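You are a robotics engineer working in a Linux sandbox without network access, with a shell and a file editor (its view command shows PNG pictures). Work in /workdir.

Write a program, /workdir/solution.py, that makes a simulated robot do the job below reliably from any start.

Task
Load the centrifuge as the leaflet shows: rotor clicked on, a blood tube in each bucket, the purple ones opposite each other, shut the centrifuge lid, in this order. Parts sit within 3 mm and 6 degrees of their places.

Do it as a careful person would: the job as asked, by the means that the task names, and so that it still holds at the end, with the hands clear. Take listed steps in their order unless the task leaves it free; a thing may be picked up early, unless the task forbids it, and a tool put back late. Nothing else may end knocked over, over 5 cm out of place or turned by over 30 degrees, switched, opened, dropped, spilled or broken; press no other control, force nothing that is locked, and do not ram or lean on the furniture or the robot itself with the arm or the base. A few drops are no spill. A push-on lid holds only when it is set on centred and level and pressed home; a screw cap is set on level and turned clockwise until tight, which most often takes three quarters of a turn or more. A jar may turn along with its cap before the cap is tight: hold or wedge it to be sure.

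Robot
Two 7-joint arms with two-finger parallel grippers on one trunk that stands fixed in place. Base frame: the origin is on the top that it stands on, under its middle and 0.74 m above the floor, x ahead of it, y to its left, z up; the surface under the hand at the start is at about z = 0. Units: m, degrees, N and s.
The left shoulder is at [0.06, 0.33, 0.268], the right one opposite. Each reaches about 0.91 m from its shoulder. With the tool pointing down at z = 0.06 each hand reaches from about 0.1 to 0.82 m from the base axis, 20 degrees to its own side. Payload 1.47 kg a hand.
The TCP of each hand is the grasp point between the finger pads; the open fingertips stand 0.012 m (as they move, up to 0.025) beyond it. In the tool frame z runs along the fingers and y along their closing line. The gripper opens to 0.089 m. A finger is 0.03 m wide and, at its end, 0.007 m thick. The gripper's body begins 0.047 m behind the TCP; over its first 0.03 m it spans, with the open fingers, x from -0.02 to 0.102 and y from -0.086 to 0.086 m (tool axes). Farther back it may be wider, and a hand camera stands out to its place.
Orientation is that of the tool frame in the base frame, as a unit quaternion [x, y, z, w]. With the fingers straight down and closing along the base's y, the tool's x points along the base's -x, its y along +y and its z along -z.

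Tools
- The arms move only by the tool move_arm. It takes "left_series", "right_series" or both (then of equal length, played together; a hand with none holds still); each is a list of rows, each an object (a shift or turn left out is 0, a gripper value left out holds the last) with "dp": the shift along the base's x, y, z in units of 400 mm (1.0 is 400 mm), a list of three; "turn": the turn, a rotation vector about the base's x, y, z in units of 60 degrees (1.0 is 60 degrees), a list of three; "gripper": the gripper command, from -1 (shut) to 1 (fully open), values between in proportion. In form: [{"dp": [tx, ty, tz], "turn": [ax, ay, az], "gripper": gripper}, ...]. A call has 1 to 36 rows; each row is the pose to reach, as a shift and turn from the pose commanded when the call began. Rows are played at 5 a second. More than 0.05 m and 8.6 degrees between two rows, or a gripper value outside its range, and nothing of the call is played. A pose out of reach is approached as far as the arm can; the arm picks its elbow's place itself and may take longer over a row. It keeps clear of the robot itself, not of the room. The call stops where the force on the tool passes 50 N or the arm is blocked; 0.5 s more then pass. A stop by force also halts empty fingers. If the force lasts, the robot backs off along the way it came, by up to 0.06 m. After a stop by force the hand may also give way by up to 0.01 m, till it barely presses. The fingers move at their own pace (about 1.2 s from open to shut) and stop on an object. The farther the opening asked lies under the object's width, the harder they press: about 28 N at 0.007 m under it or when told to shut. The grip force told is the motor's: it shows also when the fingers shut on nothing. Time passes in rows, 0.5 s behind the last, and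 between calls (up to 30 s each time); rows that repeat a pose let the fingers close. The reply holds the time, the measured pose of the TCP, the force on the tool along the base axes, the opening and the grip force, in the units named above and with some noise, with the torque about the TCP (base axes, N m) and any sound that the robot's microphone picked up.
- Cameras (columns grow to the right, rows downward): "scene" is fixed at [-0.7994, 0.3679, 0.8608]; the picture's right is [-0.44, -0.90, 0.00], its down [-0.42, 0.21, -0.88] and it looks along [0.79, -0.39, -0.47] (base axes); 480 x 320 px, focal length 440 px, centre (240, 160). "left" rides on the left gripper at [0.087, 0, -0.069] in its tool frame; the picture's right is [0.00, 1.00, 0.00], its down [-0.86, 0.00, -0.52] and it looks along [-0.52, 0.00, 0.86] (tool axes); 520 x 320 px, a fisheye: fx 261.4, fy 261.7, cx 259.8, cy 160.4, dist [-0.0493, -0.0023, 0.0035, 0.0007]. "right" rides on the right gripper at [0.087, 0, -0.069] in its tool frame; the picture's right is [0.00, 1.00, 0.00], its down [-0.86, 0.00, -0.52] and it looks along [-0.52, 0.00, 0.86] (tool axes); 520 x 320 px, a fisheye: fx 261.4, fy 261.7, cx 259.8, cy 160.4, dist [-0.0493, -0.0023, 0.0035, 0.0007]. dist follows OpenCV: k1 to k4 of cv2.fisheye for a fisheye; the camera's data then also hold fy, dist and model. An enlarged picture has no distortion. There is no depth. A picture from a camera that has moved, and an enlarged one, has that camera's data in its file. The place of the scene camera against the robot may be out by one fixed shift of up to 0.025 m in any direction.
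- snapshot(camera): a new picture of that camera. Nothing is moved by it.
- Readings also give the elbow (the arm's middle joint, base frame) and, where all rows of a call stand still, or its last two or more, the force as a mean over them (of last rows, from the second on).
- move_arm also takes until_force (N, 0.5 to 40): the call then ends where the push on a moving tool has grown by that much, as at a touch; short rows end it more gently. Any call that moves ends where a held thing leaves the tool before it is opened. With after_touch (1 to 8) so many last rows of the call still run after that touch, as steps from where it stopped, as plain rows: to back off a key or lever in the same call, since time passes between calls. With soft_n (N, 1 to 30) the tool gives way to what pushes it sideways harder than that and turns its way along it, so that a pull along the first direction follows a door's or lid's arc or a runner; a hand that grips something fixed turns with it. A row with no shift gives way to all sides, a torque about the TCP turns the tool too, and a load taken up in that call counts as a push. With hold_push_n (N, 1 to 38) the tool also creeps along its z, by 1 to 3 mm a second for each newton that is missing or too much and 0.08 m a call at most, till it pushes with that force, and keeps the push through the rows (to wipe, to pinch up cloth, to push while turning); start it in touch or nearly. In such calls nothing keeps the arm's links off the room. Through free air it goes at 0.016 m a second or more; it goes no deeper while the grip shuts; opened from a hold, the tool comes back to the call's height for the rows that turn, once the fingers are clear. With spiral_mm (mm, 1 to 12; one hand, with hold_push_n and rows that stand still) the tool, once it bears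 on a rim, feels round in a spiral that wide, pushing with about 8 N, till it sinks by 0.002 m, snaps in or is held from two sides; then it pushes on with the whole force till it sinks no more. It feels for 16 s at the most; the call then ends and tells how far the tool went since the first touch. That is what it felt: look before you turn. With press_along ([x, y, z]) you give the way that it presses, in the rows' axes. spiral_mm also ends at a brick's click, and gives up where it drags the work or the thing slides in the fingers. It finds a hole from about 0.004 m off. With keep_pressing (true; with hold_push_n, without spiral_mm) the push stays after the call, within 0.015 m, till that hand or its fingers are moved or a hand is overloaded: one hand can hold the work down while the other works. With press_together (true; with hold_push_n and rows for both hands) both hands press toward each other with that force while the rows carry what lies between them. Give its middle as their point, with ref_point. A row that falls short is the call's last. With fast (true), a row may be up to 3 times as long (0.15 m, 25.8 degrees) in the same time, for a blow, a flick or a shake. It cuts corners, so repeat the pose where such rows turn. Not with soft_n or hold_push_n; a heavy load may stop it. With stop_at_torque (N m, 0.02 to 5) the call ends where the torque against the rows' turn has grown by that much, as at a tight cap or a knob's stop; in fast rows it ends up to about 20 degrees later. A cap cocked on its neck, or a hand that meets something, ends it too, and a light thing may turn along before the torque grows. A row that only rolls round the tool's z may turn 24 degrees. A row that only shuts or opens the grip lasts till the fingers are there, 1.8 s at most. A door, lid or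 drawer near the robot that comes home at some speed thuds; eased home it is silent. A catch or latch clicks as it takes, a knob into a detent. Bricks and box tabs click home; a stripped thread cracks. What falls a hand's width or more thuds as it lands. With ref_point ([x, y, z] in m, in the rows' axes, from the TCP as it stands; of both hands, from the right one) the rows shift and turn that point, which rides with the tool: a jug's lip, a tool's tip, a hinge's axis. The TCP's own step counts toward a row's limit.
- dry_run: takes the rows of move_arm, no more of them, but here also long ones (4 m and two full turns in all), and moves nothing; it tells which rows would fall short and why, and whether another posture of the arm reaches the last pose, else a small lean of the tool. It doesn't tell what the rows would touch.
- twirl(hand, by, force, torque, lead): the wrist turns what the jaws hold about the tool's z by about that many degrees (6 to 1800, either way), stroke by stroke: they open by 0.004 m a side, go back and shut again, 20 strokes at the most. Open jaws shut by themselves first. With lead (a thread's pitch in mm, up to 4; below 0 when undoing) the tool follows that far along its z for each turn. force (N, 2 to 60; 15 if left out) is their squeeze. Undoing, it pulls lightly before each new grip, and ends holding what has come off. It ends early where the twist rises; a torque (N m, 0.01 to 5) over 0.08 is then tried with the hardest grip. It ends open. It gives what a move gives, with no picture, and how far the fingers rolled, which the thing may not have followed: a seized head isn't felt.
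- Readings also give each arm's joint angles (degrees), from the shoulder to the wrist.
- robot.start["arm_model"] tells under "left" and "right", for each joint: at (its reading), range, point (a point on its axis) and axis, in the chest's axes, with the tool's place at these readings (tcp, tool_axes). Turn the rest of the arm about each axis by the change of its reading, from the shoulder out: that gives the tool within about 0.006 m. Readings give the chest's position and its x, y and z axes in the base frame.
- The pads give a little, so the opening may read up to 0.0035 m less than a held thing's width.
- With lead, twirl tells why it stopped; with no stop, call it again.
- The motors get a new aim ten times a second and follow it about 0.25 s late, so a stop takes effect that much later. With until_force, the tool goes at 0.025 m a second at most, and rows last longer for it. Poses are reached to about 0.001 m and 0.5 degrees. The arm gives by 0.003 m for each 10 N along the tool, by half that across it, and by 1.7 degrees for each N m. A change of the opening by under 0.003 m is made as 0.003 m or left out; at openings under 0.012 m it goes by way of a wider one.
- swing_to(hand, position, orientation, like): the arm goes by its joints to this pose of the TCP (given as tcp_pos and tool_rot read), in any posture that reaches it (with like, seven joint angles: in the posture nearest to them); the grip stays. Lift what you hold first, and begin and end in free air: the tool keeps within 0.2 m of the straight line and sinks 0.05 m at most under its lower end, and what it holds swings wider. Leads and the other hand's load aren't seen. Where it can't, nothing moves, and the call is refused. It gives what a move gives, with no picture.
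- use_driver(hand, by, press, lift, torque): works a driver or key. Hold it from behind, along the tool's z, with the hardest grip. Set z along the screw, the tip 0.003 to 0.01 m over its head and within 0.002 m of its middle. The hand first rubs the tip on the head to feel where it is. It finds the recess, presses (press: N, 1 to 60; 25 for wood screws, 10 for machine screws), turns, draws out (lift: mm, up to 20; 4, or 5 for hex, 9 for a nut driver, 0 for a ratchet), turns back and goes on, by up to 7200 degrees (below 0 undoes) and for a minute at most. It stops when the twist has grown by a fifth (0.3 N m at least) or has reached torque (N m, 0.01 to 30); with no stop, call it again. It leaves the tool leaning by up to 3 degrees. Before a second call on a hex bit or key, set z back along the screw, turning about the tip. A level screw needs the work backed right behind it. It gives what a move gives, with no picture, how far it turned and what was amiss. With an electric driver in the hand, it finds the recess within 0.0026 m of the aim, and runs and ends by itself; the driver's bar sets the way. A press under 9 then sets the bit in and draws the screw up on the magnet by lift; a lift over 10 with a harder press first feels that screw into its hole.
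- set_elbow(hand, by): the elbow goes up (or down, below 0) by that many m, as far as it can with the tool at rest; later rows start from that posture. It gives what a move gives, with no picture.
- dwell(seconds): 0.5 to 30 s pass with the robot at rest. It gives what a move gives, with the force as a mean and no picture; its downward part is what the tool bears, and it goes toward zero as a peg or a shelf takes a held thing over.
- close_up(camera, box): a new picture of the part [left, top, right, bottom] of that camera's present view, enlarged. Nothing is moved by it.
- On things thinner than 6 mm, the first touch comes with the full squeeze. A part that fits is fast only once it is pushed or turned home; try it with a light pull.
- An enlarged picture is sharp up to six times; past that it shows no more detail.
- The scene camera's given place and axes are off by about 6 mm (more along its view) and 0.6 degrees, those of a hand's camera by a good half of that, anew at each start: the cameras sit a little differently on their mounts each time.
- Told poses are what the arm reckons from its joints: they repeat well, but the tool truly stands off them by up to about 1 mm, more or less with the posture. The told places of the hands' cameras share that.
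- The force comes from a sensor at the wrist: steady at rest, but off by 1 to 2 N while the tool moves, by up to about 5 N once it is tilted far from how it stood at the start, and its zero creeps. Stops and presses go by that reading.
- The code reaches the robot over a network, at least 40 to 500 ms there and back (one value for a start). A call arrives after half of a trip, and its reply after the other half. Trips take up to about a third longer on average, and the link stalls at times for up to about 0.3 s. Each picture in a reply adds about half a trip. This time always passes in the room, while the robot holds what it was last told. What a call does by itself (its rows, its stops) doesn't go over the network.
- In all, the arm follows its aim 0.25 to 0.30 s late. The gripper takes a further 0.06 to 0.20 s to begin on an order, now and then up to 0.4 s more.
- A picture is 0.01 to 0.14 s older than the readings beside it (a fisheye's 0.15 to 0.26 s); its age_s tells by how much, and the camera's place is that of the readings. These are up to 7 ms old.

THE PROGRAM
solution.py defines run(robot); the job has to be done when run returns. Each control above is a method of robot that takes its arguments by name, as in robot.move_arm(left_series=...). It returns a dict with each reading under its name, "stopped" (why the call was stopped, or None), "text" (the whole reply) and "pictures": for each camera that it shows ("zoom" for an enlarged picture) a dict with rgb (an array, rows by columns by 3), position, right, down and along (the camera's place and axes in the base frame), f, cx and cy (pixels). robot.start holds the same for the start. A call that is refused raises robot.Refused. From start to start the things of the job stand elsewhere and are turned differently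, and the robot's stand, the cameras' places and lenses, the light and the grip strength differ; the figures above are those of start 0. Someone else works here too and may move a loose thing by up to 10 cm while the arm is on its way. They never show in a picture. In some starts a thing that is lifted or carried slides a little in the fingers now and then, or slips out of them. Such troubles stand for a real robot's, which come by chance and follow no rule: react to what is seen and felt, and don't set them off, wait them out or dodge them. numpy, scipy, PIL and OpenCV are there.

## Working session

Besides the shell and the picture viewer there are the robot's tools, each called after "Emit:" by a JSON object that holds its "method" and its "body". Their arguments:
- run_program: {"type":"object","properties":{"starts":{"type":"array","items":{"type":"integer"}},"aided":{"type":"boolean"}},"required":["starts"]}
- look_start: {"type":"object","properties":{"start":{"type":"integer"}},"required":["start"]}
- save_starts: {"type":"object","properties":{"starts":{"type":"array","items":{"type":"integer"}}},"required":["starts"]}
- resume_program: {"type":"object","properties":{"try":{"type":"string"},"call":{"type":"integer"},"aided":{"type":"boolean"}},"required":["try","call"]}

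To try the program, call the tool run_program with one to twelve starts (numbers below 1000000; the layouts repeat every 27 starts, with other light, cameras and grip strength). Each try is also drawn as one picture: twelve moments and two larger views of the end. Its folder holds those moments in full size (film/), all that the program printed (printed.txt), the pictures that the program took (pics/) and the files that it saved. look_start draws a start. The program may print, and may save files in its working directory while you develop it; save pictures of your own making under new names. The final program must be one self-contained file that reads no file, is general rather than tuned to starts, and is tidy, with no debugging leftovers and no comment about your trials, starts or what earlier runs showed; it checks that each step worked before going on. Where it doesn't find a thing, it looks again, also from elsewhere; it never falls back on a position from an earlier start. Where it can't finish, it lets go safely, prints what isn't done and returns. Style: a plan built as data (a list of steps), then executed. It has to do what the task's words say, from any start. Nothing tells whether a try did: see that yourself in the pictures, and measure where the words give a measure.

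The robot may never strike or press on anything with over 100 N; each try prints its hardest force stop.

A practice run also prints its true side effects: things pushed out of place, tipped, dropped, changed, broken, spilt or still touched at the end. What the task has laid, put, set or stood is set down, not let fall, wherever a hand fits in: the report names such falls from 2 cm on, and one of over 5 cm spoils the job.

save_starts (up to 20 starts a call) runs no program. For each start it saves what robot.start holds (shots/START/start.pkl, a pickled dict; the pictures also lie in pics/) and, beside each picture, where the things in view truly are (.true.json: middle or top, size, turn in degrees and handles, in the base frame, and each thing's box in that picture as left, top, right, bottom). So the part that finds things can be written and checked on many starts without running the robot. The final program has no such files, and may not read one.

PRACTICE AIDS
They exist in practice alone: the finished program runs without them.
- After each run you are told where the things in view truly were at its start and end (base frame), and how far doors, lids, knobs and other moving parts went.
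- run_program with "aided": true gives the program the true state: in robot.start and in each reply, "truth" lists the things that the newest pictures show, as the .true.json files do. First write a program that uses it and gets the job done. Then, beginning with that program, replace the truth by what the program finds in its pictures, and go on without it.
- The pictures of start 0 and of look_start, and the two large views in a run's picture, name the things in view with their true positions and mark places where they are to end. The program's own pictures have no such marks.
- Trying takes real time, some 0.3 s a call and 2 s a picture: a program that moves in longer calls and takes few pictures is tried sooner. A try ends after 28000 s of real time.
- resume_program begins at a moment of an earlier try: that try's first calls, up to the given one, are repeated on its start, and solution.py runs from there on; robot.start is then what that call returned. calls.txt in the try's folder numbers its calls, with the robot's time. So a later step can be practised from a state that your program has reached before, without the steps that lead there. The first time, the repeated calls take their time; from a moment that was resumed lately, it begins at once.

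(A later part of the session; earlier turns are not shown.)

```bash
cd /workdir/dev; wc -l src/*.py; cat build.sh; cat src/7_job.py
```

```text
   178 src/1_base.py
   283 src/2_arm.py
   548 src/3_see.py
   110 src/4_hand.py
   144 src/5_bench.py
   230 src/6_ways.py
   616 src/7_job.py
  2109 total
#!/bin/bash
cd /workdir; cat dev/src/*.py > solution.py; [ "$1" = final ] || cat dev/devlog.py $2 >> solution.py; python3 -m py_compile solution.py && wc -l solution.py; rm -rf __pycache__
# ---------------------------------------------------------------- the job
# Where a part is tried that will not go in: shifts along the pads and across them.
FEELS = np.array([(0, 0), (0, 0), (4, 0), (-4, 0), (0, 4), (0, -4), (8, 0), (-8, 0)]) / 1000


class Job:
    """Both hands at the bench, and the steps that they can carry out."""

    def __init__(self, robot):
        self.robot = robot
        self.hands = [Hand(robot, side) for side in ("left", "right")]
        self.bench = None
        self.last_hand = None
        self.cells = self.unseen = None
        self.failures = []       # place and tool turn of each look or grasp that came to nothing
        self.raisable = {}       # for spots to lay a part on: whether it can be raised from there
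        self.astray = set()      # the kinds of which a part may have fallen
        self.in_doubt = False    # whether the seat at hand may be filled already

    def other(self, hand):
        return self.hands[1 - self.hands.index(hand)]

    @property
    def workers(self):
        """The hands that reach the centrifuge."""
        return [hand for hand in self.hands if hand.spindle is not None]

    # ------------------------------------------------------------ getting about
    def column(self, hand):
        """Balls that cover what an arm cannot move out of the way."""
        return hand.balls()[:(hand.linkage.balls[:, 0] <= 1).sum()]

    def far_space(self, hand, other=None):
        prisms = self.bench.from_afar() if self.bench else MAST + [slab(0.4)]
        other = self.other(hand).balls() if other is None else other
        return Space(hand.linkage, np.array(prisms), other, max(hand.gap, 0.03), hand.load)

    def near_space(self, hand, gap, prisms):
        return Space(hand.linkage, np.array(prisms), self.column(self.other(hand)), gap, precise=True)

    def shunned(self, place):
        """The sides from which something has failed at this place."""
        return [turn[:, 0] for where, turn in self.failures if apart(where, place) < 0.02]

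    def check_load(self, hand):
        """Raise if the fingers have lost what they held."""
        where = hand.held
        hand.open(0.0)
        if hand.gap < where.kind.girth - 0.005:
            hand.load, self.in_doubt = None, True
            self.miss(where, 0.2)
            raise Trouble(f"the {where.kind.name} slipped out of the fingers")

    def check_move(self, hand):
        """Raise if the last move was stopped."""
        reason = hand.stopped
        if reason and hand.load:
            self.check_load(hand)
        if reason:
            raise Trouble(reason)

    def go(self, hand, goal):
        for _ in range(4):
            route = self.far_space(hand).route(hand.posture, goal, hand.barred)
            if route is None:
                break
            for posture in [p for a, b in zip([hand.posture, *route], route) for p in legs(hand.linkage, a, b)]:
                if not hand.swing(posture):
                    break
                self.check_move(hand)
            else:
                return
        hand.bar(goal)
        raise Trouble(f"no free way for the {hand.side} arm")

    def make_way(self, hand, postures):
        """Raise the other arm out of the way if it is near where this one is going."""
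        idle = self.other(hand)
        wanted = hand.balls(np.vstack([np.linspace(hand.posture, postures[0], 4)[1:], postures]), 2)
        now = idle.distance(idle.posture, wanted)[0]
        if now > 0.1:
            return
        space, parks = self.far_space(idle), raised_postures(idle)
        rooms = space.clearance(parks)
        distances, places = idle.distance(parks, wanted), idle.linkage.tool(parks)[0]
        from_bowl, stretch = (np.linalg.norm((places - p)[:, :2], axis=1)
                              for p in (self.bench.spindle, idle.linkage.shoulder))
        merits = (3 * np.minimum(distances, 0.12) + np.minimum(distances, 0.2) + 6 * np.minimum(rooms, 0.05)
                  + 0.4 * np.minimum(from_bowl, 0.5) - 0.4 * np.maximum(stretch - 0.35, 0)
                  - 0.04 * np.abs(parks - idle.posture).max(1) - (rooms <= 0.02))
        for best in np.argsort(-merits)[:4]:
            better = rooms[best] > 0.02 and distances[best] > now + 0.02
            if better and space.route(idle.posture, parks[best], idle.barred):
                return self.go(idle, parks[best])

    def approach(self, hand, postures):
        """Bring the hand to the first of the postures, with all of them free of the other arm."""
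        self.make_way(hand, postures)
        if hand.distance(postures, self.other(hand).balls()).min() < 0.004:
            hand.bar(postures[0])
            raise Trouble("the other arm is in the way")
        self.go(hand, postures[0])
        self.last_hand = hand

    # ------------------------------------------------------------ finding things
    def find_centrifuge(self):
        views = [View(self.robot.start["pictures"][hand.side]) for hand in self.hands]
        found = [spot_bowl(view) for view in views]
        for hand, roll in [(hand, roll) for roll in (0.0, 2.0, -2.0, 1.0, -1.0) for hand in self.hands]:
            if max(score for _, score in found) > 0.55:
                break
            self.go(hand, np.r_[hand.posture[:6], roll])
            views.append(hand.look())
            found.append(spot_bowl(views[-1]))
        spindle, score = max(found, key=lambda f: f[1])
        if score < 0.45:
            raise Trouble("the centrifuge is not in sight")
        self.bench = Bench(spindle, spot_heading(views, spindle))

    def measure_with(self, hand):
        """Picture the bowl from four sides, which also trues this hand's camera."""
        bench = self.bench
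        bowl = bench.spindle + RIM_Z * UP
        postures = rolls_over(hand, self.far_space(hand, self.column(self.other(hand))), bowl)
        if postures is None:
            raise Trouble("the bowl is out of reach")
        self.approach(hand, postures)
        pictures = []
        for posture in postures:
            if not pictures or hand.swing(posture):
                self.check_move(hand)
                pictures.append(hand.zoom(bowl, 0.15).picture)
        fix, spindle, degrees, share = fit_centrifuge(pictures, bench.spindle, bench.degrees)
        if share < 0.4:
            raise Trouble("the bowl does not look as it should")
        hand.fix, hand.spindle = fix, spindle
        hand.white = housing_white([View(p, fix) for p in pictures], spindle)
        if len(self.workers) == 1:
            bench.spindle, bench.degrees = spindle, degrees

    def measure_centrifuge(self):
        for hand in 2 * sorted(self.hands, key=lambda h: apart(h.linkage.shoulder, self.bench.spindle)):
            try:
                if hand.spindle is None:
                    self.measure_with(hand)
            except Trouble as trouble:
                print(f"measuring with the {hand.side} hand: {trouble}")
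        if not self.workers:
            raise Trouble("no hand reaches the centrifuge")

    def in_plain_view(self, view, parts, balls=None):
        """Those of the parts that would show in a wide picture if they were real, and are no known fallen part."""
        bench, screens = self.bench, self.bench.screens()
        balls = np.vstack([h.balls() for h in self.hands]) if balls is None else balls
        fallen = np.array([(*point, p.kind.width / 2) for p in bench.waiting if p.fallen for point in p.spine])

        def visible(part):
            points = np.array([part.top, part.at(0.02), part.at(0.05)])
            clear = in_sight(view.place, points, screens, 70) & past_balls(view.place, points, balls)
            beyond = view.on_level(view.project(points[:2]), 0.0)
            return (bench.covers(part.top) and clear[:2].all() and (clear[2] or part.kind is not BUCKET)
                    and past_balls(view.place, beyond, fallen.reshape(-1, 4)).any())

        return [part for part in parts if visible(part)]

    def survey(self, view, balls=None):
        """Bring the list of the parts that stand and wait up to date with a wide picture. Gives the new ones."""
        bench, screens, new = self.bench, self.bench.screens(), []
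        shown = coverage(view, self.cells, screens)
        bench_light = np.median(view.value("light", self.cells[shown > 0])) if shown.any() else np.inf
        for kind in STOCK:
            found = self.in_plain_view(view, spot_standing(view, kind, kind.rest_z), balls)
            for part in found if kind is BUCKET else ():
                part.score *= 1 - 0.75 * like_a_hole(view, part, bench_light)
            for known in [part for part in bench.waiting if part.kind is kind and not part.fallen]:
                twin = min(found, key=lambda p: apart(p.top, known.top), default=None)
                if twin and apart(twin.top, known.top) < min(0.024, twin.doubt + known.doubt):
                    found.remove(twin)
                    known.score = max(known.score, twin.score)
                    if twin.doubt < known.doubt:
                        known.top, known.doubt = twin.top, twin.doubt
                elif coverage(view, known.top[None], screens)[0] > 0.7 and self.in_plain_view(view, [known], balls):
                    known.score -= 0.3
            new += found
        bench.waiting = [part for part in bench.waiting + new if part.score > 0.15]
        self.unseen *= 1 - 0.85 * shown
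        return new

    def hunt(self, hand, view, kind):
        """Look closely at what may be a fallen part of this kind in the hand's last wide picture."""
        bench, found = self.bench, []
        guesses = self.in_plain_view(view, spot_lying(view, kind, 0.0)) if kind in self.astray - {ROTOR} else []
        for _ in range(3):
            if not guesses:
                break
            middle = guesses[0].at(kind.length / 2)
            seen, share = fit_fallen(hand.zoom(middle, 0.08), guesses[0], 0.02, hand.gap, bench.supports)
            guesses = [p for p in guesses if apart(p.at(kind.length / 2), middle) > 0.04]
            if share > 0.55 and seen.fallen:
                found = [p for p in found if not p.same_as(seen)] + [replace(seen, score=1.0)]
                bench.waiting = found + [p for p in bench.waiting if p.kind is not kind
                                         or all(apart(p.top, new.top) > 0.1 for new in found)]
                guesses = self.in_plain_view(view, guesses)

    def miss(self, part, spread):
        """A part has gone from its place: look near there first, and for one that lies, too."""
        self.astray.add(part.kind)
        self.unseen += 3 * np.exp(-0.5 * (np.linalg.norm((self.cells - part.top)[:, :2], axis=1) / spread) ** 2)

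    @cached_property
    def vantages(self):
        """Postures to look from: hand, posture, and how well each cell shows from there."""
        found, screens = [], self.bench.screens()
        for hand in self.hands:
            poses = [(level(hand.linkage.shoulder, z) + radius * compass(bearing), tool_down(bearing + yaw, 15))
                     for bearing in np.arange(-150.0, 151.0, 25.0) for yaw in (0, 75, -75, 130, -130)
                     for radius, z in ((0.24, 0.33), (0.4, 0.33), (0.55, 0.27))]
            places, turns = (np.array(column) for column in zip(*poses))
            postures, holds = hand.linkage.solve(places, turns)
            holds &= self.far_space(hand, self.column(self.other(hand))).clearance(postures) > 0.04
            found += [(hand, q, coverage(hand.view_from(p, r), self.cells, screens))
                      for q, p, r in zip(postures[holds], places[holds], turns[holds])]
        return found

    def search(self, missing=None):
        """Picture the part of the bench that has been seen least, and hunt there for a missing kind."""
        def merit(vantage):
            hand, posture, shown = vantage
            effort = np.abs(posture - hand.posture).max() + 1.5 * (hand is not self.last_hand)
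            return shown @ self.unseen / (1 + 0.12 * effort)

        best = max(range(len(self.vantages)), key=lambda i: merit(self.vantages[i]))
        hand, posture, _ = self.vantages.pop(best)
        self.approach(hand, posture[None])
        view = hand.look()
        if not any(part.kind is missing and part.score > 0.9 for part in self.survey(view)):
            self.hunt(hand, view, missing)

    def survey_bench(self):
        bench = self.bench
        self.cells = bench.cells()
        self.unseen = np.where(np.linalg.norm(self.cells - bench.spindle, axis=1) < 0.5, 1.0, 0.2)
        for hand in self.hands:
            at_start = [h.balls(np.radians(self.robot.start[f"{h.side}_joint angles"])) for h in self.hands]
            self.survey(View(hand.lens, hand.fix, hand.white), np.vstack(at_start))
        for _ in range(6):
            sure = [part.kind for part in bench.waiting if part.score > 0.62]
            if all(sure.count(kind) >= count for kind, count in STOCK.items()):
                break
            self.search()

    # ------------------------------------------------------------ taking a part
    def room_to_take(self, hand, part, grips):
        floor = min(grips.floor, part.kind.rest_z - part.kind.grip_depth - 0.012)
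        return self.near_space(hand, grips.gap(part.kind), self.bench.close_by(part, floor))

    def plan_grasp(self, part, number, grips):
        """The best way to take this part such that the same hand can bring it on."""
        best = Way()
        for lean, hand in product(grips.leans, self.workers):
            extra = abs(lean) / 16 + 0.8 * (hand is not self.last_hand)
            if extra >= best.cost:
                continue
            space = self.room_to_take(hand, part, grips)
            way = way_to_take(hand, space, part, lean, grips, extra, self.shunned(part.top))
            if way.cost < best.cost:
                way.cost += self.cost_onward(hand, gripped(part, way.places[2], way.turns[2]), number, grips)
                best = cheapest([best, way])
        return best if best.cost < grips.highest_cost else Way()

    def cost_onward(self, hand, load, number, grips):
        """What it takes to seat the load or, after an unusual grip, to put it where it is easier to take."""
        cost = self.plan_seating(hand, load, number).cost
        if cost == np.inf and grips is not USUAL:
            cost = 10 + self.plan_standing(hand, load).cost
        if cost == np.inf and grips is SHIFTING:
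            cost = 20 + self.plan_laying(hand, load).cost
        return cost

    def plan_placing(self, hand, load, place, clear_z):
        space = self.near_space(hand, narrow_gap(load.kind), self.bench.close_by())
< truncated lines 293-305 >
...          way, key = self.plan_placing(hand, load, spot, 0.115), (spot.kind, *spot.top)
            if way and key not in self.raisable:
                self.raisable[key] = self.plan_grasp(spot, 0, RAISING).cost < 20
            if way and self.raisable[key]:
                return way
        return Way()

    def choose(self, kind, number):
        """The way to a waiting part of this kind, easy ones first. Looks around if there is none."""
        def trust(part):
            return min(part.score, 0.7) - 0.1 * len(self.shunned(part.top))

        for looks in range(12):
            parts = [p for p in self.bench.waiting if p.kind is kind and trust(p) >= (0.55 if looks < 3 else 0)]
            parts.sort(key=lambda p: 0.2 * apart(p.top, self.last_hand.linkage.shoulder) - trust(p))
            down = [p for p in parts if not p.upright]
            sure, likely, faint = ([p for p in parts if p.upright and low < p.score <= high]
                                   for low, high in ((0.75, np.inf), (0.55, 0.75), (0.0, 0.55)))
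            for grips, some in ((USUAL, sure), (AWKWARD, sure), (AWKWARD, map(self.bench.at_best, sure)),
                                (RAISING, down), (SHIFTING, down), (USUAL, likely + faint), (AWKWARD, likely)):
                way = next(filter(None, (self.plan_grasp(part, number, grips) for part in some)), None)
                if way:
                    return way
            self.search(kind)
        self.astray.add(kind)
        raise Trouble(f"no {kind.name} found within reach")

    def examine(self, hand, part):
        """The part as a close picture shows it, or None if it is not there."""
        kind = part.kind
        if part.fallen:
            view = hand.zoom(part.at(kind.length / 2), 0.08)
            seen, share = fit_fallen(view, part, 0.04, hand.gap, self.bench.supports)
            return replace(seen, score=1.0) if share > 0.5 else None
        view = hand.zoom(part.at(0.02), 0.08 if kind is ROTOR else 0.05)
        seen, share = fit_upright(view, part, 0.03, hand.gap)
        if share <= (0.75 if kind is BUCKET and not is_dark(view, seen) else 0.5):
            return None
        return replace(settle_height(view, seen, hand.gap) if kind is BUCKET else seen, score=1.0, doubt=0.003)

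    def lose(self, hand, part, view):
        """A part was not where it seemed to be: see whether it has fallen, and look near by first."""
        self.failures.append((part.top, hand.turn))
        if part.score > 0.75:
            self.miss(part, 0.08)
        self.hunt(hand, view, part.kind)

    def take(self, kind, number):
        """Go to a part, see that it and the room around it are as planned, and pick it up."""
        bench = self.bench
        for _ in range(8):
            way = self.choose(kind, number)
            hand, part = way.hand, replace(way.goal)
            hand.open(way.grips.gap(kind))
            self.approach(hand, way.postures)
            view = hand.look()
            self.survey(view)
            seen = self.examine(hand, part)
            bench.forget(part)
            if seen is None:
                self.lose(hand, part, view)
                continue
            bench.forget(seen)
            shift = seen.at(kind.length / 2) - part.at(kind.length / 2)
            as_planned = np.linalg.norm(shift) < 0.012 and seen.axes[:, 2] @ part.axes[:, 2] > 0.996
            room = self.room_to_take(hand, seen, way.grips).hand_room(way.places + shift, way.turns).min()
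            if as_planned and room > 0.6 * way.grips.least_room:
                if hand.reaches(way.places + shift):
                    self.grasp(hand, seen, way.places + shift, way.grips)
                    return hand
                hand.bar(way.postures[2])
            bench.waiting.append(seen)
        raise Trouble(f"no {kind.name} could be taken where it seemed to be")

    def grasp(self, hand, part, places, grips):
        kind = part.kind
        over, near, at, *retreat = places
        hand.slide(over)
        hand.slide(near, at, step=0.005, until_force=6)
        if np.linalg.norm(hand.place - at) < 0.004:
            hand.open(0.0)
        if not kind.girth - 0.005 < hand.gap < kind.width + 0.003:
            hand.open(grips.gap(kind))
            hand.slide(near, over)
            view = hand.look()
            self.survey(view)
            self.lose(hand, part, view)
            raise Trouble(f"the fingers missed the {kind.name}")
        hand.load = gripped(part, hand.place, hand.turn)
        if grips is USUAL and not part.fallen:
            self.bench.vacated.append(part)
        hand.slide(*retreat)
        self.check_move(hand)

    # ------------------------------------------------------------ putting a part in its place
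    def examine_load(self, hand, wary):
        """See how the part lies in the fingers now."""
        view = hand.zoom(hand.held.at(0.03), 0.07 if hand.load.kind is ROTOR else 0.05)
        seen, share = fit_held(view, hand.load.carried(view.tool_place, view.tool_turn), hand.gap, wary)
        if share > (0.8 if seen.kind in TUBES else 0.5):
            hand.load = in_tool_frame(seen, view.tool_place, view.tool_turn)

    def sink(self, hand, bottom_z):
        """Push the held part down while it gets on, giving way to edges. True if it gets there."""
        entered_z, stalls = bottom_z + hand.load.kind.plunge - 0.01, 0
        while stalls < 3 and hand.place[2] > bottom_z + 0.007:
            before = hand.place[2]
            target = entered_z if before > entered_z + 0.004 else bottom_z - 0.012
            hand.slide(level(hand.aim[0], target), step=0.004, until_force=8 + 2 * stalls, soft_n=3)
            stalls += hand.place[2] > before - 0.002
        self.check_load(hand)
        return hand.place[2] < bottom_z + 0.012

    def lower(self, hand, way):
        """Lower the held part into its place until it bears, feeling around if it meets an edge."""
        kind, place, clear_z = hand.load.kind, way.goal, way.places[0, 2]
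        axes = way.turns[0] @ hand.load.axes
        for misses, feel in enumerate(FEELS):
            self.examine_load(hand, misses > 0)
            turn = axes @ hand.load.axes.T
            if turn[:, 2] @ way.turns[0, :, 2] < np.cos(np.radians(9)):
                raise Trouble(f"the {kind.name} has tipped in the fingers")
            at = place.top - turn @ hand.load.top + feel @ [np.cross(turn[:, 1], UP), turn[:, 1]]
            hand.slide(level(at, clear_z), turn=turn)
            self.check_move(hand)
            if self.sink(hand, at[2]):
                return
            entered = hand.place[2] < at[2] + kind.plunge - 0.006
            if not hand.slide(level(hand.aim[0], clear_z), step=0.005, until_force=8) and entered:
                self.sink(hand, at[2])       # it is wedged in its place, and settles once it is let go
                return
        self.failures.append((place.top, hand.turn))
        raise Trouble(f"the {kind.name} did not go into its place")

    def let_go(self, hand, height):
        hand.open(narrow_gap(hand.load.kind))
        hand.load = None
        hand.slide(level(hand.place, height))

    def set_down(self, hand):
        """Put the held part on a spot that has become free, to be taken anew."""
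        way = self.plan_standing(hand, hand.load) or self.plan_laying(hand, hand.load)
        if not way:
            raise Trouble(f"there is no place to set the {hand.load.kind.name} down")
        self.approach(hand, way.postures)
        self.lower(hand, way)
        self.let_go(hand, way.places[0, 2])
        self.bench.waiting.append(way.goal)

    def click_on(self, hand):
        """Press the rotor down until it snaps on, then try it with a light pull."""
        for force in (30, 38):
            hand.slide(hand.place - 0.028 * UP, step=0.001, until_force=force)
            snapped = hand.clicked
            hand.slide(hand.place)
            pressed = hand.place
            hand.slide(pressed + 0.008 * UP, step=0.001, until_force=5)
            fast = hand.place[2] < pressed[2] + 0.004
            hand.slide(pressed)
            if snapped or fast:
                return
        hand.slide(hand.place + 0.08 * UP)
        raise Trouble("the rotor did not snap on")

    def check_seat(self, hand, seat):
        """Look whether the part sits in its seat, and note it if it does."""
        kind = seat.kind
        view = hand.zoom(seat.at(0.02), 0.075 if kind is ROTOR else 0.04)
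        seen, share = fit_upright(view, seat, 0.006, hand.gap)
        if share < 0.45:
            self.failures.append((seat.top, hand.turn))
            self.astray.add(kind)
            return False
        if kind is ROTOR:
            self.bench.rotor_degrees = self.bench.degrees + wrap(heading(seen.axes[:, 0]) - self.bench.degrees, 60)
        self.bench.seated.append(seat)
        self.in_doubt = False
        return True

    def look_again(self, kind, number):
        """With empty hands, look at a seat from another side."""
        for hand in self.hands:
            if hand.load:
                self.set_down(hand)
        load = Part(kind, 0.01 * UP, tool_down(0))
        way = cheapest(self.plan_seating(hand, load, number) for hand in self.workers)
        if not way:
            return False
        way.hand.open(0.05)
        self.approach(way.hand, way.postures[:1])
        return self.check_seat(way.hand, way.goal)

    def fetch(self, kind, number):
        """Get a part into a hand that can seat it, setting it down in between if need be."""
        for _ in range(4):
            hand = next((h for h in self.hands if h.load), None) or self.take(kind, number)
            way = self.plan_seating(hand, hand.load, number)
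            if way:
                self.approach(hand, way.postures)
                return hand, way
            self.set_down(hand)
        raise Trouble(f"the {kind.name} cannot be brought to its seat")

    def load(self, kind, number):
        if self.in_doubt and self.look_again(kind, number):
            return
        hand, way = self.fetch(kind, number)
        self.lower(hand, way)
        if kind is ROTOR:
            self.click_on(hand)
        self.in_doubt = True
        self.let_go(hand, 0.215)
        if not self.check_seat(hand, way.goal):
            raise Trouble(f"the {kind.name} is not seen in its seat")

    # ------------------------------------------------------------ the lid, and the end
    def plan_shutting(self, hand):
        bench = self.bench
        bench.spindle = hand.spindle
        fixed = bench.fixtures() + [slab(0.0), bench.box(0 * UP, (0, 0, 0.05), (0.12, 0.145, 0.055))]
        spaces = [self.near_space(hand, 0.075, fixed + bench.lid(angle, spare=0.012)) for angle in LID_ANGLES]
        return way_to_shut(hand, spaces, bench)

    def lid_angle(self, hand, expected):
        """The lid's angle as a close picture shows it; a wide one if it is not as expected."""
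        angle = spot_lid(hand.zoom(self.bench.tab(expected), 0.06), self.bench)
        return spot_lid(hand.look(), self.bench) if angle is None else angle

    def ease_lid(self, hand, way, opening):
        """Take the lid by the sides of its tab and bring it down. True if the latch was heard."""
        bench = self.bench
        leans = Slerp(LID_ANGLES[::-1], Rotation.from_matrix(way.turns[-2:0:-1]))
        angles = opening - (opening - 4) * np.sin(np.linspace(0, np.pi / 2, 31)) ** 2
        poses = [(tab_grip(bench, a, r), r) for a, r in zip(angles, leans(angles).as_matrix())]
        (at, turn), heard = poses[0], False
        hand.slide(at - 0.06 * turn[:, 2], turn=turn)
        if hand.slide(at, step=0.005, until_force=6):
            hand.open(TAB_WIDTH - 0.003)
            hand.follow(poses[1:])
            heard = hand.clicked
        if not hand.stopped and not heard:
            hand.slide(way.places[-2] - 0.004 * UP, turn=way.turns[-2], step=0.001, until_force=12)
            heard = hand.clicked
        hand.open(0.075)
        hand.slide(hand.place - 0.09 * hand.turn[:, 2])
        return heard

    def press_lid(self, hand, way):
        """Press on the tab of the lowered lid with shut fingers. True if the latch was heard."""
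        hand.open(0.0)
        hand.slide(way.places[-1], turn=way.turns[-1])
        hand.slide(way.places[-2] - 0.01 * UP, step=0.004, until_force=25)
        heard = hand.clicked
        hand.slide(way.places[-1])
        return heard

    def shut_lid(self):
        bench = self.bench
        way = cheapest(self.plan_shutting(hand) for hand in self.workers)
        if not way:
            raise Trouble("the lid is out of reach")
        hand = way.hand
        bench.spindle = hand.spindle
        hand.open(0.075)
        self.approach(hand, way.postures)
        angle, latched = self.lid_angle(hand, bench.lid_angle), False
        if angle is None or angle > 20:
            latched = self.ease_lid(hand, way, min(angle or LID_OPEN, LID_OPEN))
            angle = self.lid_angle(hand, 0.0)
        if not latched and (angle is None or angle <= 20):
            latched = self.press_lid(hand, way)
            angle = self.lid_angle(hand, 0.0)
        if not (latched if angle is None else angle < (8 if latched else 3)):
            raise Trouble("the lid is not shut")
        bench.lid_angle = 0.0

    def stand_clear(self):
        """Set down what is still held and raise both hands."""
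        for hand in self.hands:
            if hand.load:
                self.set_down(hand)
            if hand.place[2] < 0.28:
                hand.slide(level(hand.place, 0.3), step=0.005, until_force=10)


@dataclass(frozen=True)
class Step:
    words: str
    action: callable
    arguments: tuple = ()


PLAN = [
    Step("find the centrifuge", Job.find_centrifuge),
    Step("measure the centrifuge", Job.measure_centrifuge),
    Step("look for the parts", Job.survey_bench),
    Step("click the rotor on", Job.load, (ROTOR, 0)),
    *(Step(f"hang a bucket in ring {n + 1}", Job.load, (BUCKET, n)) for n in range(6)),
    *(Step(f"put a red tube in bucket {n + 1}", Job.load, (RED, n)) for n in (1, 2, 4, 5)),
    *(Step(f"put a purple tube in bucket {n + 1}", Job.load, (PURPLE, n)) for n in (0, 3)),
    Step("shut the lid", Job.shut_lid),
    Step("take the hands away", Job.stand_clear),
]


def carry_out(job, step, attempts=10):
    for _ in range(attempts):
        try:
            step.action(job, *step.arguments)
            return True
        except (Trouble, ValueError, job.robot.Refused) as trouble:
            print(f"{step.words}: {trouble}")
    return False


def run(robot):
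    job = Job(robot)
    for index, step in enumerate(PLAN):
        if not carry_out(job, step):
            carry_out(job, PLAN[-1])
            print("Not done: " + "; ".join(later.words for later in PLAN[index:-1] or [step]))
            return
    print("The centrifuge is loaded and shut.")
```

```bash
cd /workdir/dev; sed -n 288,310p src/7_job.py; cat src/1_base.py
```

```text
    def plan_standing(self, hand, load):
        return cheapest(self.plan_placing(hand, load, spot, 0.115) for spot in self.bench.standing_spots(load.kind))

    def plan_laying(self, hand, load):
        """A way to lay the load down such that it can be taken by its head and raised."""
        for spot in self.bench.lying_spots(load.kind):
            way, key = self.plan_placing(hand, load, spot, 0.115), (spot.kind, *spot.top)
            if way and key not in self.raisable:
                self.raisable[key] = self.plan_grasp(spot, 0, RAISING).cost < 20
            if way and self.raisable[key]:
                return way
        return Way()

    def choose(self, kind, number):
        """The way to a waiting part of this kind, easy ones first. Looks around if there is none."""
        def trust(part):
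            return min(part.score, 0.7) - 0.1 * len(self.shunned(part.top))

        for looks in range(12):
            parts = [p for p in self.bench.waiting if p.kind is kind and trust(p) >= (0.55 if looks < 3 else 0)]
            parts.sort(key=lambda p: 0.2 * apart(p.top, self.last_hand.linkage.shoulder) - trust(p))
            down = [p for p in parts if not p.upright]
            sure, likely, faint = ([p for p in parts if p.upright and low < p.score <= high]
"""Load the centrifuge: rotor, six buckets, six blood tubes (purple opposite purple), lid.

Lengths are in metres. The hand cameras find everything; a small model of the arms and of
the bench picks the postures and the ways between them. The plan is at the end of the file.
"""
import heapq
from dataclasses import dataclass, replace
from functools import cached_property
from itertools import product

import cv2
import numpy as np
from scipy import ndimage
from scipy.optimize import least_squares
from scipy.spatial.distance import cdist
from scipy.spatial.transform import Rotation, Slerp

X, Y, UP = np.eye(3)

# ---------------------------------------------------------------- sizes of the parts
# The centrifuge's frame lies on the bench under the spindle: x along the hinge, y toward it.
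RIM_Z, RIM_RADIUS = 0.120, 0.105
HOUSING_SIDE, HOUSING_FRONT, HOUSING_BACK = 0.119, -0.143, 0.125
CONE = ((0.080, 0.020), (0.036, 0.030))          # height and radius of its top and foot
HINGE = np.array([0.0, 0.118, 0.128])
LID_OPEN, LID_RADIUS = 100.0, 0.113
TAB_REACH, TAB_WIDTH = 0.243, 0.055
RING_PITCH, RING_OUTER, RING_INNER, RING_DEPTH = 0.048, 0.0155, 0.011, 0.036
MOUTH_RADIUS = 0.009                             # of a bucket
RACKED_Z = 0.070                                 # of a bucket's top when it stands in its rack
BUCKET_RACK_Z, TUBE_RACK_Z = 0.040, 0.046
PAD_BACK = 0.008                                 # from the fingertips to where the pads bear
LOW_THINGS_Z = 0.036                             # the hands keep above an empty rack
WALL_BEHIND, WALL_BESIDE = 0.43, 0.81            # the arms stay on this side of the walls


@dataclass(frozen=True)
class Kind:
    """A sort of part. Depths count down from the middle of its top."""
    name: str
    tint: str            # the picture channel in which it stands out
    outline: tuple       # (depth, radius) pairs of each convex piece that has this tint
    length: float
    width: float         # of its head, where it is gripped
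    girth: float         # its width below the head
    grip_depth: float    # how far down the fingertips may reach
    rest_z: float        # height of its top where it waits
    seat_z: float        # height of its top in the centrifuge
    plunge: float        # how far it sinks from where its foot meets its seat

    @property
    def tinted_length(self):
        return self.outline[-1][-1][0]


def tube_kind(colour):
    cap = (((0.0, 0.0072), (0.001, 0.008), (0.019, 0.008)),)
    return Kind(f"{colour} tube", colour, cap, 0.083, 0.016, 0.013, 0.017, 0.089, 0.149, 0.052)


ROTOR = Kind("rotor", "blue", (((0.0, 0.0125), (0.0015, 0.014), (0.025, 0.014)),),
             0.056, 0.028, 0.028, 0.022, 0.056, 0.136, 0.020)
BUCKET = Kind("bucket", "dark", (((0.0, 0.0135), (0.017, 0.0135)),
                                 ((0.017, 0.0105), (0.060, 0.0105), (0.064, 0.008))),
              0.064, 0.027, 0.021, 0.016, 0.064, 0.118, 0.046)
TUBES = RED, PURPLE = tube_kind("red"), tube_kind("purple")
STOCK = {ROTOR: 1, BUCKET: 6, RED: 4, PURPLE: 2}


@dataclass(eq=False)
class Part:
    """A part's pose: the middle of its top, and axes whose z runs from its foot to its top."""
    kind: Kind
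    top: np.ndarray
    axes: np.ndarray
    score: float = 0.0       # how clearly it was seen
    doubt: float = 0.0       # how far off its place may be

    def at(self, depth):
        return self.top - depth * self.axes[:, 2]

    def carried(self, shift, turn):
        return replace(self, top=shift + turn @ self.top, axes=turn @ self.axes)

    def same_as(self, other):
        return self.kind is other.kind and apart(self.top, other.top) < 0.024

    @property
    def upright(self):
        return self.axes[2, 2] > 0.9

    @property
    def fallen(self):
        return not self.upright or abs(self.top[2] - self.kind.rest_z) > 0.01

    @property
    def spine(self):
        return np.linspace(self.top, self.at(self.kind.length), 7)


def lying(kind, depth, point, toward, score=1.0):
    """A part that lies with its foot toward this heading and its axis at this depth in the point."""
    axes = about(UP, toward) @ about(Y, 500 * (kind.width - kind.girth) - 90)
    return Part(kind, point + depth * axes[:, 2], axes, score)


class Trouble(Exception):
    """A move or a step did not work out."""


# ---------------------------------------------------------------- geometry
def unit(v):
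    return v / (np.linalg.norm(v, axis=-1, keepdims=True) + 1e-12)


def about(axis, degrees):
    return Rotation.from_rotvec(np.radians(degrees) * np.asarray(axis)).as_matrix()


def heading(v):
    return float(np.degrees(np.arctan2(v[1], v[0])))


def compass(degrees):
    a = np.radians(degrees)
    return np.stack([np.cos(a), np.sin(a), np.zeros_like(a)], -1)


def wrap(angle, period=360.0):
    return (angle + period / 2) % period - period / 2


def level(point, z):
    return point * np.array([1, 1, 0]) + np.multiply.outer(z, UP)


def apart(a, b):
    return float(np.hypot(a[0] - b[0], a[1] - b[1]))


def tool_down(yaw, lean=0.0):
    """Fingers down, camera on the side given by yaw; a positive lean lifts the camera."""
    return about(UP, yaw) @ np.diag([1.0, -1.0, -1.0]) @ about(Y, lean)


def fingertip(gap):
    """How far the fingertips stand beyond the TCP at this opening."""
    return float(np.interp(gap, [0.0, 0.03, 0.055, 0.089], [0.025, 0.0235, 0.0205, 0.012]))


def prism(centre, half, corner=0.0, axes=np.eye(3), hole=-1.0):
    """An obstacle: a box with round upright corners, perhaps with a round hole through it."""
    return np.r_[centre, half, corner, hole, np.asarray(axes).ravel()]


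def rod(a, b, radius):
    a, b = np.asarray(a, float), np.asarray(b, float)
    axes = Rotation.align_vectors([unit(b - a)], [UP])[0].as_matrix()
    return prism((a + b) / 2, (radius, radius, np.linalg.norm(b - a) / 2), radius, axes)


def distance_to(prisms, points):
    """Signed distance from each point to the nearest of the prisms."""
    prisms = np.asarray(prisms, np.float32)
    axes = prisms[:, 8:].reshape(-1, 3, 3)
    flat = points.reshape(-1, 3).astype(np.float32)
    x, y, z = (flat @ axes[:, :, i].T - (prisms[:, :3] * axes[:, :, i]).sum(1) for i in range(3))
    corner = prisms[:, 6]
    dx, dy = np.abs(x) - prisms[:, 3] + corner, np.abs(y) - prisms[:, 4] + corner

    def join(a, b):
        outside = np.sqrt(np.maximum(a, 0) ** 2 + np.maximum(b, 0) ** 2)
        return outside + np.minimum(np.maximum(a, b), 0)

    side = np.maximum(join(dx, dy) - corner, prisms[:, 7] - np.sqrt(x * x + y * y))
    return join(side, np.abs(z) - prisms[:, 5]).min(1).reshape(points.shape[:-1])
```

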